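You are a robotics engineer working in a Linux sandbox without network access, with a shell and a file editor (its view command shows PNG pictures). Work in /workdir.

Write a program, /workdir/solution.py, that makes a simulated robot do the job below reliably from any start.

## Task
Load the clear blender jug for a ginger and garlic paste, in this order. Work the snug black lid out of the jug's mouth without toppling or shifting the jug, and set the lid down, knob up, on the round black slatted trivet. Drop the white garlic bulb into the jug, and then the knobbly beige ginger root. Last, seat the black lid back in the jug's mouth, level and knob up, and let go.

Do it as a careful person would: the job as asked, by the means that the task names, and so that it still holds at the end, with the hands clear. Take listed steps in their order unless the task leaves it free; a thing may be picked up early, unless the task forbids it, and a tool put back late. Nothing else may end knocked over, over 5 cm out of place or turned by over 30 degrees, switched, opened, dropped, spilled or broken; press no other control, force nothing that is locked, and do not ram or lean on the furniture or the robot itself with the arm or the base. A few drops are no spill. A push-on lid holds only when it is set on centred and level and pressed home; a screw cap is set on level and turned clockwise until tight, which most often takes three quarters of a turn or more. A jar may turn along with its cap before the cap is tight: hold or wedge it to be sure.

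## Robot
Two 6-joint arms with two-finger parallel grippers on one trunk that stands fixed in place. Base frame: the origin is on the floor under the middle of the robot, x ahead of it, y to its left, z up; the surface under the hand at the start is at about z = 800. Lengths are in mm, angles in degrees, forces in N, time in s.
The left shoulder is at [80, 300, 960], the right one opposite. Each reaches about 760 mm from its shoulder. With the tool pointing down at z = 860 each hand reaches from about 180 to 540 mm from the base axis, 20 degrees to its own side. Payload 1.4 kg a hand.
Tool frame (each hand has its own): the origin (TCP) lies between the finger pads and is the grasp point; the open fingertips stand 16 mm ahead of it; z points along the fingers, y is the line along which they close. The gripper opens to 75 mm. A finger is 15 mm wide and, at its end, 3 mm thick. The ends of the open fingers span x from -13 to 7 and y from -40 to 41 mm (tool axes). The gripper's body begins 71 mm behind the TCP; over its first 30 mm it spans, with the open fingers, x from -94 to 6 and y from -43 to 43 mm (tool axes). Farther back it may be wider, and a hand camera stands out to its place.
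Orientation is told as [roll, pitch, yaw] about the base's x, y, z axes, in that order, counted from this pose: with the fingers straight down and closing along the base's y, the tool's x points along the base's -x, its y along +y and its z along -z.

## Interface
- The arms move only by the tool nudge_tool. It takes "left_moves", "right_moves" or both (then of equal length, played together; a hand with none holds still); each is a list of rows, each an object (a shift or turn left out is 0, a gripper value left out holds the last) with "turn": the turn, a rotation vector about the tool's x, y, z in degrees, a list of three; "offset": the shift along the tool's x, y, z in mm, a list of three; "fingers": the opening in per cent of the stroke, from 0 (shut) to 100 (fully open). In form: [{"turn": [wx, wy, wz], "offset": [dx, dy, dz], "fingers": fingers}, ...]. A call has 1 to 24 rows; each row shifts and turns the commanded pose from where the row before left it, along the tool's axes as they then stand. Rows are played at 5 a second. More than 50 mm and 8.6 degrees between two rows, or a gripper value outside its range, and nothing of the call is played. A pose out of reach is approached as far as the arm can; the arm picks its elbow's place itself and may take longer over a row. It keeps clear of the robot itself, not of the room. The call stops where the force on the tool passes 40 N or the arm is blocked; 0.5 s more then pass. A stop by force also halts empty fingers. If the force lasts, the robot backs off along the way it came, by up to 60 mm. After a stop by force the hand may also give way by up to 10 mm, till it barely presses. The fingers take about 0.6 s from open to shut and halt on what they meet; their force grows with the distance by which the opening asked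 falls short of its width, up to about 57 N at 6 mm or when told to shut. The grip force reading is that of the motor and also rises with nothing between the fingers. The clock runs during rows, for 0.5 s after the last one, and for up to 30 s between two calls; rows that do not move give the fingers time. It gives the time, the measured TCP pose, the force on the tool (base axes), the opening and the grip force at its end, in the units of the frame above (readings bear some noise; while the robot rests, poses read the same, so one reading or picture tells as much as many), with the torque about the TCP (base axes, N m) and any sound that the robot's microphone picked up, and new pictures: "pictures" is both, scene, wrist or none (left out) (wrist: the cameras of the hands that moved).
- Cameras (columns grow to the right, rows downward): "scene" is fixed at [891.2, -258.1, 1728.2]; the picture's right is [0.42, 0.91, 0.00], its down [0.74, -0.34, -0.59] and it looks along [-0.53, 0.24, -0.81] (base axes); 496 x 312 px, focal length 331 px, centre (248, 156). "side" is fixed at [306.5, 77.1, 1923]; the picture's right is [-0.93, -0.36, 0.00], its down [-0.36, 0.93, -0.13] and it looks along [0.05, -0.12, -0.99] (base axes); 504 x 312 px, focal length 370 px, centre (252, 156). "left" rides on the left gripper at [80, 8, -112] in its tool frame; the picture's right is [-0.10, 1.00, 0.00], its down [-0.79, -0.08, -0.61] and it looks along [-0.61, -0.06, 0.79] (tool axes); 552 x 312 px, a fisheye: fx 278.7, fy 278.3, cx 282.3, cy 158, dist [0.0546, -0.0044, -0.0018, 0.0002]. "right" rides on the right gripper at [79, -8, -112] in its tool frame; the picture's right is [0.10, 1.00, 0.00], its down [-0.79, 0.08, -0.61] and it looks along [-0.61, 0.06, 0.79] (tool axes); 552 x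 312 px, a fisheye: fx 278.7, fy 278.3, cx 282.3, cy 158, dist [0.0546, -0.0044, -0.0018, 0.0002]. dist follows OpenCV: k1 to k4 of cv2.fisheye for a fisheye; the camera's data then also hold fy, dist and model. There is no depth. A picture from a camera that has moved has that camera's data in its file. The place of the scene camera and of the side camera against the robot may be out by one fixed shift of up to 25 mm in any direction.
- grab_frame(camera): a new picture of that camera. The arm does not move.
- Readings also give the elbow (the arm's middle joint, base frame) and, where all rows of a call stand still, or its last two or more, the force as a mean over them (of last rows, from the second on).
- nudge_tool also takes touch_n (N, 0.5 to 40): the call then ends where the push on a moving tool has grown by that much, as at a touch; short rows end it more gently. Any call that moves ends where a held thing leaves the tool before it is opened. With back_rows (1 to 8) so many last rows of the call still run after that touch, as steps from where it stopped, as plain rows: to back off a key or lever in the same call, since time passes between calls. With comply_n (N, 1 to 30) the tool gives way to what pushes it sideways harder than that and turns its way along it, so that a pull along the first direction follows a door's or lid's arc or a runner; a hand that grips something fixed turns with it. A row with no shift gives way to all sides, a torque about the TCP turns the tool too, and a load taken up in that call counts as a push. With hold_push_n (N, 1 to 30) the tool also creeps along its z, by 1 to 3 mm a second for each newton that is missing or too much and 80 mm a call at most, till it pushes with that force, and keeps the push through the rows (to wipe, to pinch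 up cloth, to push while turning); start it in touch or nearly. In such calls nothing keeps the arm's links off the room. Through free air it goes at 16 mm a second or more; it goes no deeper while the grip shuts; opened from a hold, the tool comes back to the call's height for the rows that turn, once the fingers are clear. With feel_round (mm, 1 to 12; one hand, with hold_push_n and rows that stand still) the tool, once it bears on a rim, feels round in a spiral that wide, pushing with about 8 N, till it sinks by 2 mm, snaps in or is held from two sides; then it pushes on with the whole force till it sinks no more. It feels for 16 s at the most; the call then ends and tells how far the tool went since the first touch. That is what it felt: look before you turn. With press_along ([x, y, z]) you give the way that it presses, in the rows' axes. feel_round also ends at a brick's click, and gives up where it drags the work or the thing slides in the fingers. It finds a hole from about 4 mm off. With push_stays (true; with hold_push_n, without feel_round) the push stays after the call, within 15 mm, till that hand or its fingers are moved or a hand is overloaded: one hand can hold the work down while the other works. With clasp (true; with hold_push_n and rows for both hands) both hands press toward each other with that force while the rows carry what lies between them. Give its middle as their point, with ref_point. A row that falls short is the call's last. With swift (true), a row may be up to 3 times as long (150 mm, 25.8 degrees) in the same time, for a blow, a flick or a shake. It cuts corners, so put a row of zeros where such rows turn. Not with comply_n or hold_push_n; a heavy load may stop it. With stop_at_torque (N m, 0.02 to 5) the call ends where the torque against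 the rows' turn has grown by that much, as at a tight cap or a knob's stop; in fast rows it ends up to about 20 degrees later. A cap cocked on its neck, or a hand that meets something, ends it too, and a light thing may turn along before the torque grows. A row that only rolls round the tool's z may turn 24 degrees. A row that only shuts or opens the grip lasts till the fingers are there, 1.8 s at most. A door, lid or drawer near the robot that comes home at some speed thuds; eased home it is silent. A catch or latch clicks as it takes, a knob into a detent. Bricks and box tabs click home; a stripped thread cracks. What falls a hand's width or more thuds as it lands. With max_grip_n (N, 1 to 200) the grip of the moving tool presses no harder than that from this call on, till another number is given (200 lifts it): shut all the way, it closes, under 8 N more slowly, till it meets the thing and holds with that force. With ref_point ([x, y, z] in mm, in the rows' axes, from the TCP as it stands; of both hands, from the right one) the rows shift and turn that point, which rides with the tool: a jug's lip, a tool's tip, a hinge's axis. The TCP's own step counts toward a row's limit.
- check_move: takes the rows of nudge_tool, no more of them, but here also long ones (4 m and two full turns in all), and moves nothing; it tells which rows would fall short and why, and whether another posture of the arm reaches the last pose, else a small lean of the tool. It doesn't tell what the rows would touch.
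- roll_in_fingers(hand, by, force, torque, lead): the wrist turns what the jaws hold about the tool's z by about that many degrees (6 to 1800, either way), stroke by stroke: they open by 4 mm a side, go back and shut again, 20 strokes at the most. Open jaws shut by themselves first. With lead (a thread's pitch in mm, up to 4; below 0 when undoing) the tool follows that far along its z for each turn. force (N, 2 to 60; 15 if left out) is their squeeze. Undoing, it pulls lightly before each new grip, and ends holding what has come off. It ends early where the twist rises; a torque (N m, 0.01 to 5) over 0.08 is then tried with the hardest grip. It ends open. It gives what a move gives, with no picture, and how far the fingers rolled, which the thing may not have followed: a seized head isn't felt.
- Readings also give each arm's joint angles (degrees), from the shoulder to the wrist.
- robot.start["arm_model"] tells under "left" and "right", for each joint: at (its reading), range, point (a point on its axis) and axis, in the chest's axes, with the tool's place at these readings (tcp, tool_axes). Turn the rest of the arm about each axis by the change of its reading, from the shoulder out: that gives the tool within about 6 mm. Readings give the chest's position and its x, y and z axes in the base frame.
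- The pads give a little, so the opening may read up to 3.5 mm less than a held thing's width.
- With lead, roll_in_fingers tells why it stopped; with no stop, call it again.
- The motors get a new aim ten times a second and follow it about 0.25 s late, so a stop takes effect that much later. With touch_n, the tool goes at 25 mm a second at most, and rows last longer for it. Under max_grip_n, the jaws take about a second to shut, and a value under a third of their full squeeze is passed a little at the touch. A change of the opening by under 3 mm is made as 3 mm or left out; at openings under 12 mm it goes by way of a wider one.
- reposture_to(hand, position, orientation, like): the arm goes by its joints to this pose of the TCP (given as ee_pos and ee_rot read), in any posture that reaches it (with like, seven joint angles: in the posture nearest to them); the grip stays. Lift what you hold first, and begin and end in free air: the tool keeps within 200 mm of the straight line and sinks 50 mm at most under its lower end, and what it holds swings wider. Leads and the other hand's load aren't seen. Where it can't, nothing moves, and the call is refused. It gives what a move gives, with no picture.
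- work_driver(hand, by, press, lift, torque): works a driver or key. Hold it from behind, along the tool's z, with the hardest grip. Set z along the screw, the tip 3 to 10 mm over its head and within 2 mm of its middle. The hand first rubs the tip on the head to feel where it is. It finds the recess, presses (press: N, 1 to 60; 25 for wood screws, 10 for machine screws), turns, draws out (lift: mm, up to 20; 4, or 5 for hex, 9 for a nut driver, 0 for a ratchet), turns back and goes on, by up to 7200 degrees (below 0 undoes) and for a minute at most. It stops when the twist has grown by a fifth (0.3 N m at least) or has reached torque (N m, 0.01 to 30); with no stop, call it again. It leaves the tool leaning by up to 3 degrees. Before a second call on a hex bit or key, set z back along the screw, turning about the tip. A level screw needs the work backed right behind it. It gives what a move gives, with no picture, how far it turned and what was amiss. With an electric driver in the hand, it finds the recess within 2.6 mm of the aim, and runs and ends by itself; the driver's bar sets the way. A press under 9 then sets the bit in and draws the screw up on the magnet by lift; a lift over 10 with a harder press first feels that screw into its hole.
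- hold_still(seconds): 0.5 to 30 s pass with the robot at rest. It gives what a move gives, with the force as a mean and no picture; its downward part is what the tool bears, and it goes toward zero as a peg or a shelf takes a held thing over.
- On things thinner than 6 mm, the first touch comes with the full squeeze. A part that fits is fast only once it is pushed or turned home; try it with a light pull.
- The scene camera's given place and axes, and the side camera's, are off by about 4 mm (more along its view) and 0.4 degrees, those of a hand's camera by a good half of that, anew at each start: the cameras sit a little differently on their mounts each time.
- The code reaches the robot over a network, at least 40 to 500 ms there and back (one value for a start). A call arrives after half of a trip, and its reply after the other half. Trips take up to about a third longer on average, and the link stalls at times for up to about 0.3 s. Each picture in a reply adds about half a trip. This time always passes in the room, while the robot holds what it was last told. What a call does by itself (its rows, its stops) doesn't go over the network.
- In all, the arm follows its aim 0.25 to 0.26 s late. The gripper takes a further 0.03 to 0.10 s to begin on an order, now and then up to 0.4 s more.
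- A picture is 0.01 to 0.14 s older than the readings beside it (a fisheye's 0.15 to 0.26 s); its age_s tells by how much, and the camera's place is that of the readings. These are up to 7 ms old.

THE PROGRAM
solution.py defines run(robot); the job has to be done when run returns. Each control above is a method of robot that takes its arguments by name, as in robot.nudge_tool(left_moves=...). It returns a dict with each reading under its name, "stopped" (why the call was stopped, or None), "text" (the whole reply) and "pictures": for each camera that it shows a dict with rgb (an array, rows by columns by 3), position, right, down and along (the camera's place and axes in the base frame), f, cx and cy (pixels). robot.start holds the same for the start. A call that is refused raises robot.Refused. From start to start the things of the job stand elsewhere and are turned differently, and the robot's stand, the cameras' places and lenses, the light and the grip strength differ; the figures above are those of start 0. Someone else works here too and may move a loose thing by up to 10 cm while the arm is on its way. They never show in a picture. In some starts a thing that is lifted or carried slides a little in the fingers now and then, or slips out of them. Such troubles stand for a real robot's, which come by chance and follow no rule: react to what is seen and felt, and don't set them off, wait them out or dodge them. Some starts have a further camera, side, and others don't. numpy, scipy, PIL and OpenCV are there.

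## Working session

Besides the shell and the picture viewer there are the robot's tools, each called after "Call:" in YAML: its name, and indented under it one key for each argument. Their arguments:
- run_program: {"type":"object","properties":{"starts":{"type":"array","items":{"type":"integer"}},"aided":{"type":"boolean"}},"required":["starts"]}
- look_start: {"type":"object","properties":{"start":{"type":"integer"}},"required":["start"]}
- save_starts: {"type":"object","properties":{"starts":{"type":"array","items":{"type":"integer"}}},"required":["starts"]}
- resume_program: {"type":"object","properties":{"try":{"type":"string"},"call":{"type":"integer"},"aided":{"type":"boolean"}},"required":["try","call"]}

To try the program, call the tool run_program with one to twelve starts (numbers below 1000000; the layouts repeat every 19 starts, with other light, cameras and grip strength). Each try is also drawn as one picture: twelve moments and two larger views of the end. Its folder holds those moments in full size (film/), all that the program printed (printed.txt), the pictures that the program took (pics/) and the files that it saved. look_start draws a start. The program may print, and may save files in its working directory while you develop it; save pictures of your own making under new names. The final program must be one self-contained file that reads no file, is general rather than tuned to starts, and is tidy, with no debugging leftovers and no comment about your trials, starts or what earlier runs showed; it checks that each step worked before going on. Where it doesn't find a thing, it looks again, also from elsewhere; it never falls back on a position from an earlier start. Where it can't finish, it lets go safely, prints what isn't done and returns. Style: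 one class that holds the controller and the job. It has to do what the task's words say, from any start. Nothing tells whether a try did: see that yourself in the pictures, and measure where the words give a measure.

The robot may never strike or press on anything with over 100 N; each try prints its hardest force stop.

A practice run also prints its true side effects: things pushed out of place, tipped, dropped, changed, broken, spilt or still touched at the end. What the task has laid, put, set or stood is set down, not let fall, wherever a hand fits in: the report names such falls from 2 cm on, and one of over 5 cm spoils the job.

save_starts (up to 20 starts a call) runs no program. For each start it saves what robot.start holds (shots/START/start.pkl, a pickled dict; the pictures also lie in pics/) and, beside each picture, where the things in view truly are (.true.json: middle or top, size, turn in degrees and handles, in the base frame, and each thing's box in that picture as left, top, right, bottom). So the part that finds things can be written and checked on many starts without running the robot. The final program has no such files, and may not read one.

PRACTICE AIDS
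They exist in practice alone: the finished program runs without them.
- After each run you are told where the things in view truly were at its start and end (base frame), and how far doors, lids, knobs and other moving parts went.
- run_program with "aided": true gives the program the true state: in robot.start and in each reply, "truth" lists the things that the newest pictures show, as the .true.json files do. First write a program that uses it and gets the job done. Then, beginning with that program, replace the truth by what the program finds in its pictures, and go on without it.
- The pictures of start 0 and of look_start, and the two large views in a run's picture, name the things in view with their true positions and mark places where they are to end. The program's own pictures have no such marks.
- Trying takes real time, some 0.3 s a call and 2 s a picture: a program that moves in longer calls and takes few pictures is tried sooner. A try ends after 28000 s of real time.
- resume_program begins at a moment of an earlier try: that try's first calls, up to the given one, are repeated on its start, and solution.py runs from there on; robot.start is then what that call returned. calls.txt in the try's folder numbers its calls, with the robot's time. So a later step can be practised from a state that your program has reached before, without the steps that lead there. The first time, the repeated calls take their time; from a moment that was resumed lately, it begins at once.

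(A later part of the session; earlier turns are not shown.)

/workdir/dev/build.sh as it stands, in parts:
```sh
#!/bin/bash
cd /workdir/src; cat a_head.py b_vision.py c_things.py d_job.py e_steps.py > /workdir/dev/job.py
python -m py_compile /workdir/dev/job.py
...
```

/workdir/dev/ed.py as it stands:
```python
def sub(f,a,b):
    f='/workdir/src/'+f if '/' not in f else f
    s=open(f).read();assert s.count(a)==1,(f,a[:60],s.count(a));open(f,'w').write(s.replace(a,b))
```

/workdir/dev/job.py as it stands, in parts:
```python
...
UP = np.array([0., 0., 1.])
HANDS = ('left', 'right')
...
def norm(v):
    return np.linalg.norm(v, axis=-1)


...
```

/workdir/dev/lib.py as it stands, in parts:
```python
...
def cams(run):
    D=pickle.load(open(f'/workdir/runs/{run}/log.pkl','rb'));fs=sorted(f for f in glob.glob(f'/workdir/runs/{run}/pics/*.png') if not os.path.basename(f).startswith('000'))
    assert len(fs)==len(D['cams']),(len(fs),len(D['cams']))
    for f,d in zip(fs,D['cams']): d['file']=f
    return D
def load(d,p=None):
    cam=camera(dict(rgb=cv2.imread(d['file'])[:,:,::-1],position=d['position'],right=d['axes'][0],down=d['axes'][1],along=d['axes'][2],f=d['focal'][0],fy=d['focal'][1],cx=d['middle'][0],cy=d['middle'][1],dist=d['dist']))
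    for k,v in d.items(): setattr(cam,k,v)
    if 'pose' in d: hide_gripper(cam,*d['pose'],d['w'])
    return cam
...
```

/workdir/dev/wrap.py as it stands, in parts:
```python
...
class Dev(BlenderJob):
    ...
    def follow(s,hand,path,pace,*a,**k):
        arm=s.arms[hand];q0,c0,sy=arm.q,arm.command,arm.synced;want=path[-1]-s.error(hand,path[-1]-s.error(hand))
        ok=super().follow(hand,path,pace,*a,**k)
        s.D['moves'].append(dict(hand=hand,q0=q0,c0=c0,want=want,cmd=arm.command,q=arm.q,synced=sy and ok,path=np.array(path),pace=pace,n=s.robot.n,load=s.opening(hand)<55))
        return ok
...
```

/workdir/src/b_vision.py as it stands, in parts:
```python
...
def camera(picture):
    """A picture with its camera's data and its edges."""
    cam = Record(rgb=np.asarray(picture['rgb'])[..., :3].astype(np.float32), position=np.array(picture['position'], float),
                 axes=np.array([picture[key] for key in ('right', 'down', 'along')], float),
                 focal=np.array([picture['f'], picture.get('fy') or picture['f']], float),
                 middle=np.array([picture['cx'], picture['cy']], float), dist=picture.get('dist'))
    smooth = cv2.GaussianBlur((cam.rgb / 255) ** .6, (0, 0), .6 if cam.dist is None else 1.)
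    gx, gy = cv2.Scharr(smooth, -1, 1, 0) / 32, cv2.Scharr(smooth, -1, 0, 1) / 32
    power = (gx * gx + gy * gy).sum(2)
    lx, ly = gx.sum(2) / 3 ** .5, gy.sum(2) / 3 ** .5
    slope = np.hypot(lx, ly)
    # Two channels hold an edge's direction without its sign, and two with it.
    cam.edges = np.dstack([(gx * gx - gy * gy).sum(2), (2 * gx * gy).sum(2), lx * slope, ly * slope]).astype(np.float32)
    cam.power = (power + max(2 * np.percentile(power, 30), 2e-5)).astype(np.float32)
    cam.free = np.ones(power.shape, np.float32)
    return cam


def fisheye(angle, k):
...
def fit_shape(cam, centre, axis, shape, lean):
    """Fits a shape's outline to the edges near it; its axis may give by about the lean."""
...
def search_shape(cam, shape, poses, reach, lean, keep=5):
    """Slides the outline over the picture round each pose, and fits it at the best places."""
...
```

```bash
cd /workdir/dev; python - <<'E'
from ed import sub
sub('b_vision.py',"""                 middle=np.array([picture['cx'], picture['cy']], float), dist=picture.get('dist'))
    smooth""","""                 middle=np.array([picture['cx'], picture['cy']], float), dist=picture.get('dist'))
    cam.free = np.ones(cam.rgb.shape[:2], np.float32)
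    return with_edges(cam)


def halved(cam):
    \"\"\"The same picture at half the size, for things so close that their edges are wide and soft.\"\"\"
    return with_edges(Record(rgb=cv2.pyrDown(cam.rgb), free=cam.free[::2, ::2].copy(), position=cam.position, axes=cam.axes,
                             focal=cam.focal / 2, middle=cam.middle / 2, dist=cam.dist), .6)


def with_edges(cam, blur=None):
    smooth""")
sub('b_vision.py',"(0, 0), .6 if cam.dist is None else 1.)","(0, 0), blur or (.6 if cam.dist is None else 1.))")
sub('b_vision.py',"    cam.free = np.ones(power.shape, np.float32)\n","")
sub('wrap.py'.join(['/workdir/dev/','']),"n=s.robot.n,load","F=s.reading[hand+'_contact_force'],Tq=s.reading[hand+'_wrist_torque'],weight=getattr(arm,'weight',0),n=s.robot.n,load")
E
cat > l1.py <<'E'
from lib import *
data=[]
for run in sys.argv[1:]:
  D=cams(run);S={s['n']:s for s in D['sight'] if s['name']=='lid'}
  for d in D['cams']:
    if d['source'] not in HANDS: continue
    if d['n'] in S: c,a=S[d['n']]['seen'].centre,S[d['n']]['seen'].axis;tag='jug' if c[2]>900 else 'triv'
    elif 47<d['w']<54 and d['source']=='left': c,a=d['pose'][0]+d['pose'][1]@[18.5,0,21],UP;tag='held'
    else: continue
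    data.append((tag,load(d),c,a))
def shape(R=73,z0=0,t=13.5,f=5,hr=70,hz=8,kr=23.5,k0=15.5,k1=25,kf=1.5,khr=23.5,khz=23.5,r0=1,kt=27):
    return [([(R-r0,z0),(R,z0+r0),(R,t-f),(R-.3*f,t-.3*f),(R-f,t)],120,1,0),([(hr,hz)],80,-1,None),
            ([(kr-1,k0),(kr,k0+1),(kr,k1-kf),(kr-.3*kf,k1-.3*kf),(kr-kf,k1),(10,kt)],40,1,0),([(khr,khz)],30,-1,None)]
for half in(0,1):
    out={}
    for tag,cam,c,a in data:
        cc=halved(cam) if half else cam;s=max(search_shape(cc,shape(),[(c,a)],10,4.)+[fit_shape(cc,c,a,shape(),4.)],key=lambda s:s.score)
        out.setdefault((tag,norm(c-cam.position)<200),[]).append(s.score)
    print(half,{k:(len(v),round(float(np.mean(v)),2),round(float(min(v)),2)) for k,v in out.items()})
E
python l1.py 008_start2 008_start7 007_start2
```

```text
0 {('jug', np.False_): (16, 0.67, 0.6), ('jug', np.True_): (6, 0.54, 0.52), ('held', np.True_): (9, 0.45, 0.35), ('triv', np.True_): (3, 0.56, 0.51), ('triv', np.False_): (2, 0.46, 0.45)}
1 {('jug', np.False_): (16, 0.72, 0.68), ('jug', np.True_): (6, 0.65, 0.57), ('held', np.True_): (9, 0.51, 0.4), ('triv', np.True_): (3, 0.59, 0.58), ('triv', np.False_): (2, 0.49, 0.48)}
```

```bash
cd /workdir/dev; cat > l2.py <<'E'
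exec(open('l1.py').read().split('for half in')[0])
items=[]
for tag,cam,c,a in data:
    cc=halved(cam) if norm(c-cam.position)<200 else cam;s=max(search_shape(cc,shape(),[(c,a)],10,4.)+[fit_shape(cc,c,a,shape(),4.)],key=lambda s:s.score)
    items.append([tag,cam,cc,s])
items=[i for k,i in enumerate(items) if i[0]!='jug' or k%2==0]
P=dict(z0=0,t=13.5,f=5,hr=70,hz=8,kr=23.5,k0=15.5,k1=25,kf=1.5,khr=23.5,khz=23.5,r0=1,kt=27)
def ev(P):
    sh=shape(**P);return np.mean([fit_shape(cc,s.centre,s.axis,sh,4.).score for tag,cam,cc,s in items])
best=ev(P);print(len(items),best)
for step in(1.5,.8,.5):
    for k in P:
        if k=='z0': continue
        for sg in(1,-1):
            n=0
            while True:
                Q=dict(P);Q[k]+=sg*step;v=ev(Q)
                if v>best+.001: P,best=Q,v;n+=1
                else: break
            if n: break
    print(round(best,3),{k:round(v,1) for k,v in P.items()},flush=True)
E
timeout 550 python l2.py 008_start2 008_start7
```

```text
17 0.5828349158267938
0.589 {'z0': 0, 't': 13.5, 'f': 3.5, 'hr': 70, 'hz': 8, 'kr': 23.5, 'k0': 15.5, 'k1': 26.5, 'kf': 3.0, 'khr': 23.5, 'khz': 23.5, 'r0': 1, 'kt': 27}
0.589 {'z0': 0, 't': 13.5, 'f': 3.5, 'hr': 70, 'hz': 8, 'kr': 23.5, 'k0': 15.5, 'k1': 26.5, 'kf': 3.0, 'khr': 23.5, 'khz': 23.5, 'r0': 1, 'kt': 27}
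0.592 {'z0': 0, 't': 13.5, 'f': 3.5, 'hr': 70, 'hz': 8, 'kr': 23.5, 'k0': 15.5, 'k1': 26.5, 'kf': 3.0, 'khr': 23.5, 'khz': 23.0, 'r0': 1, 'kt': 27}
```

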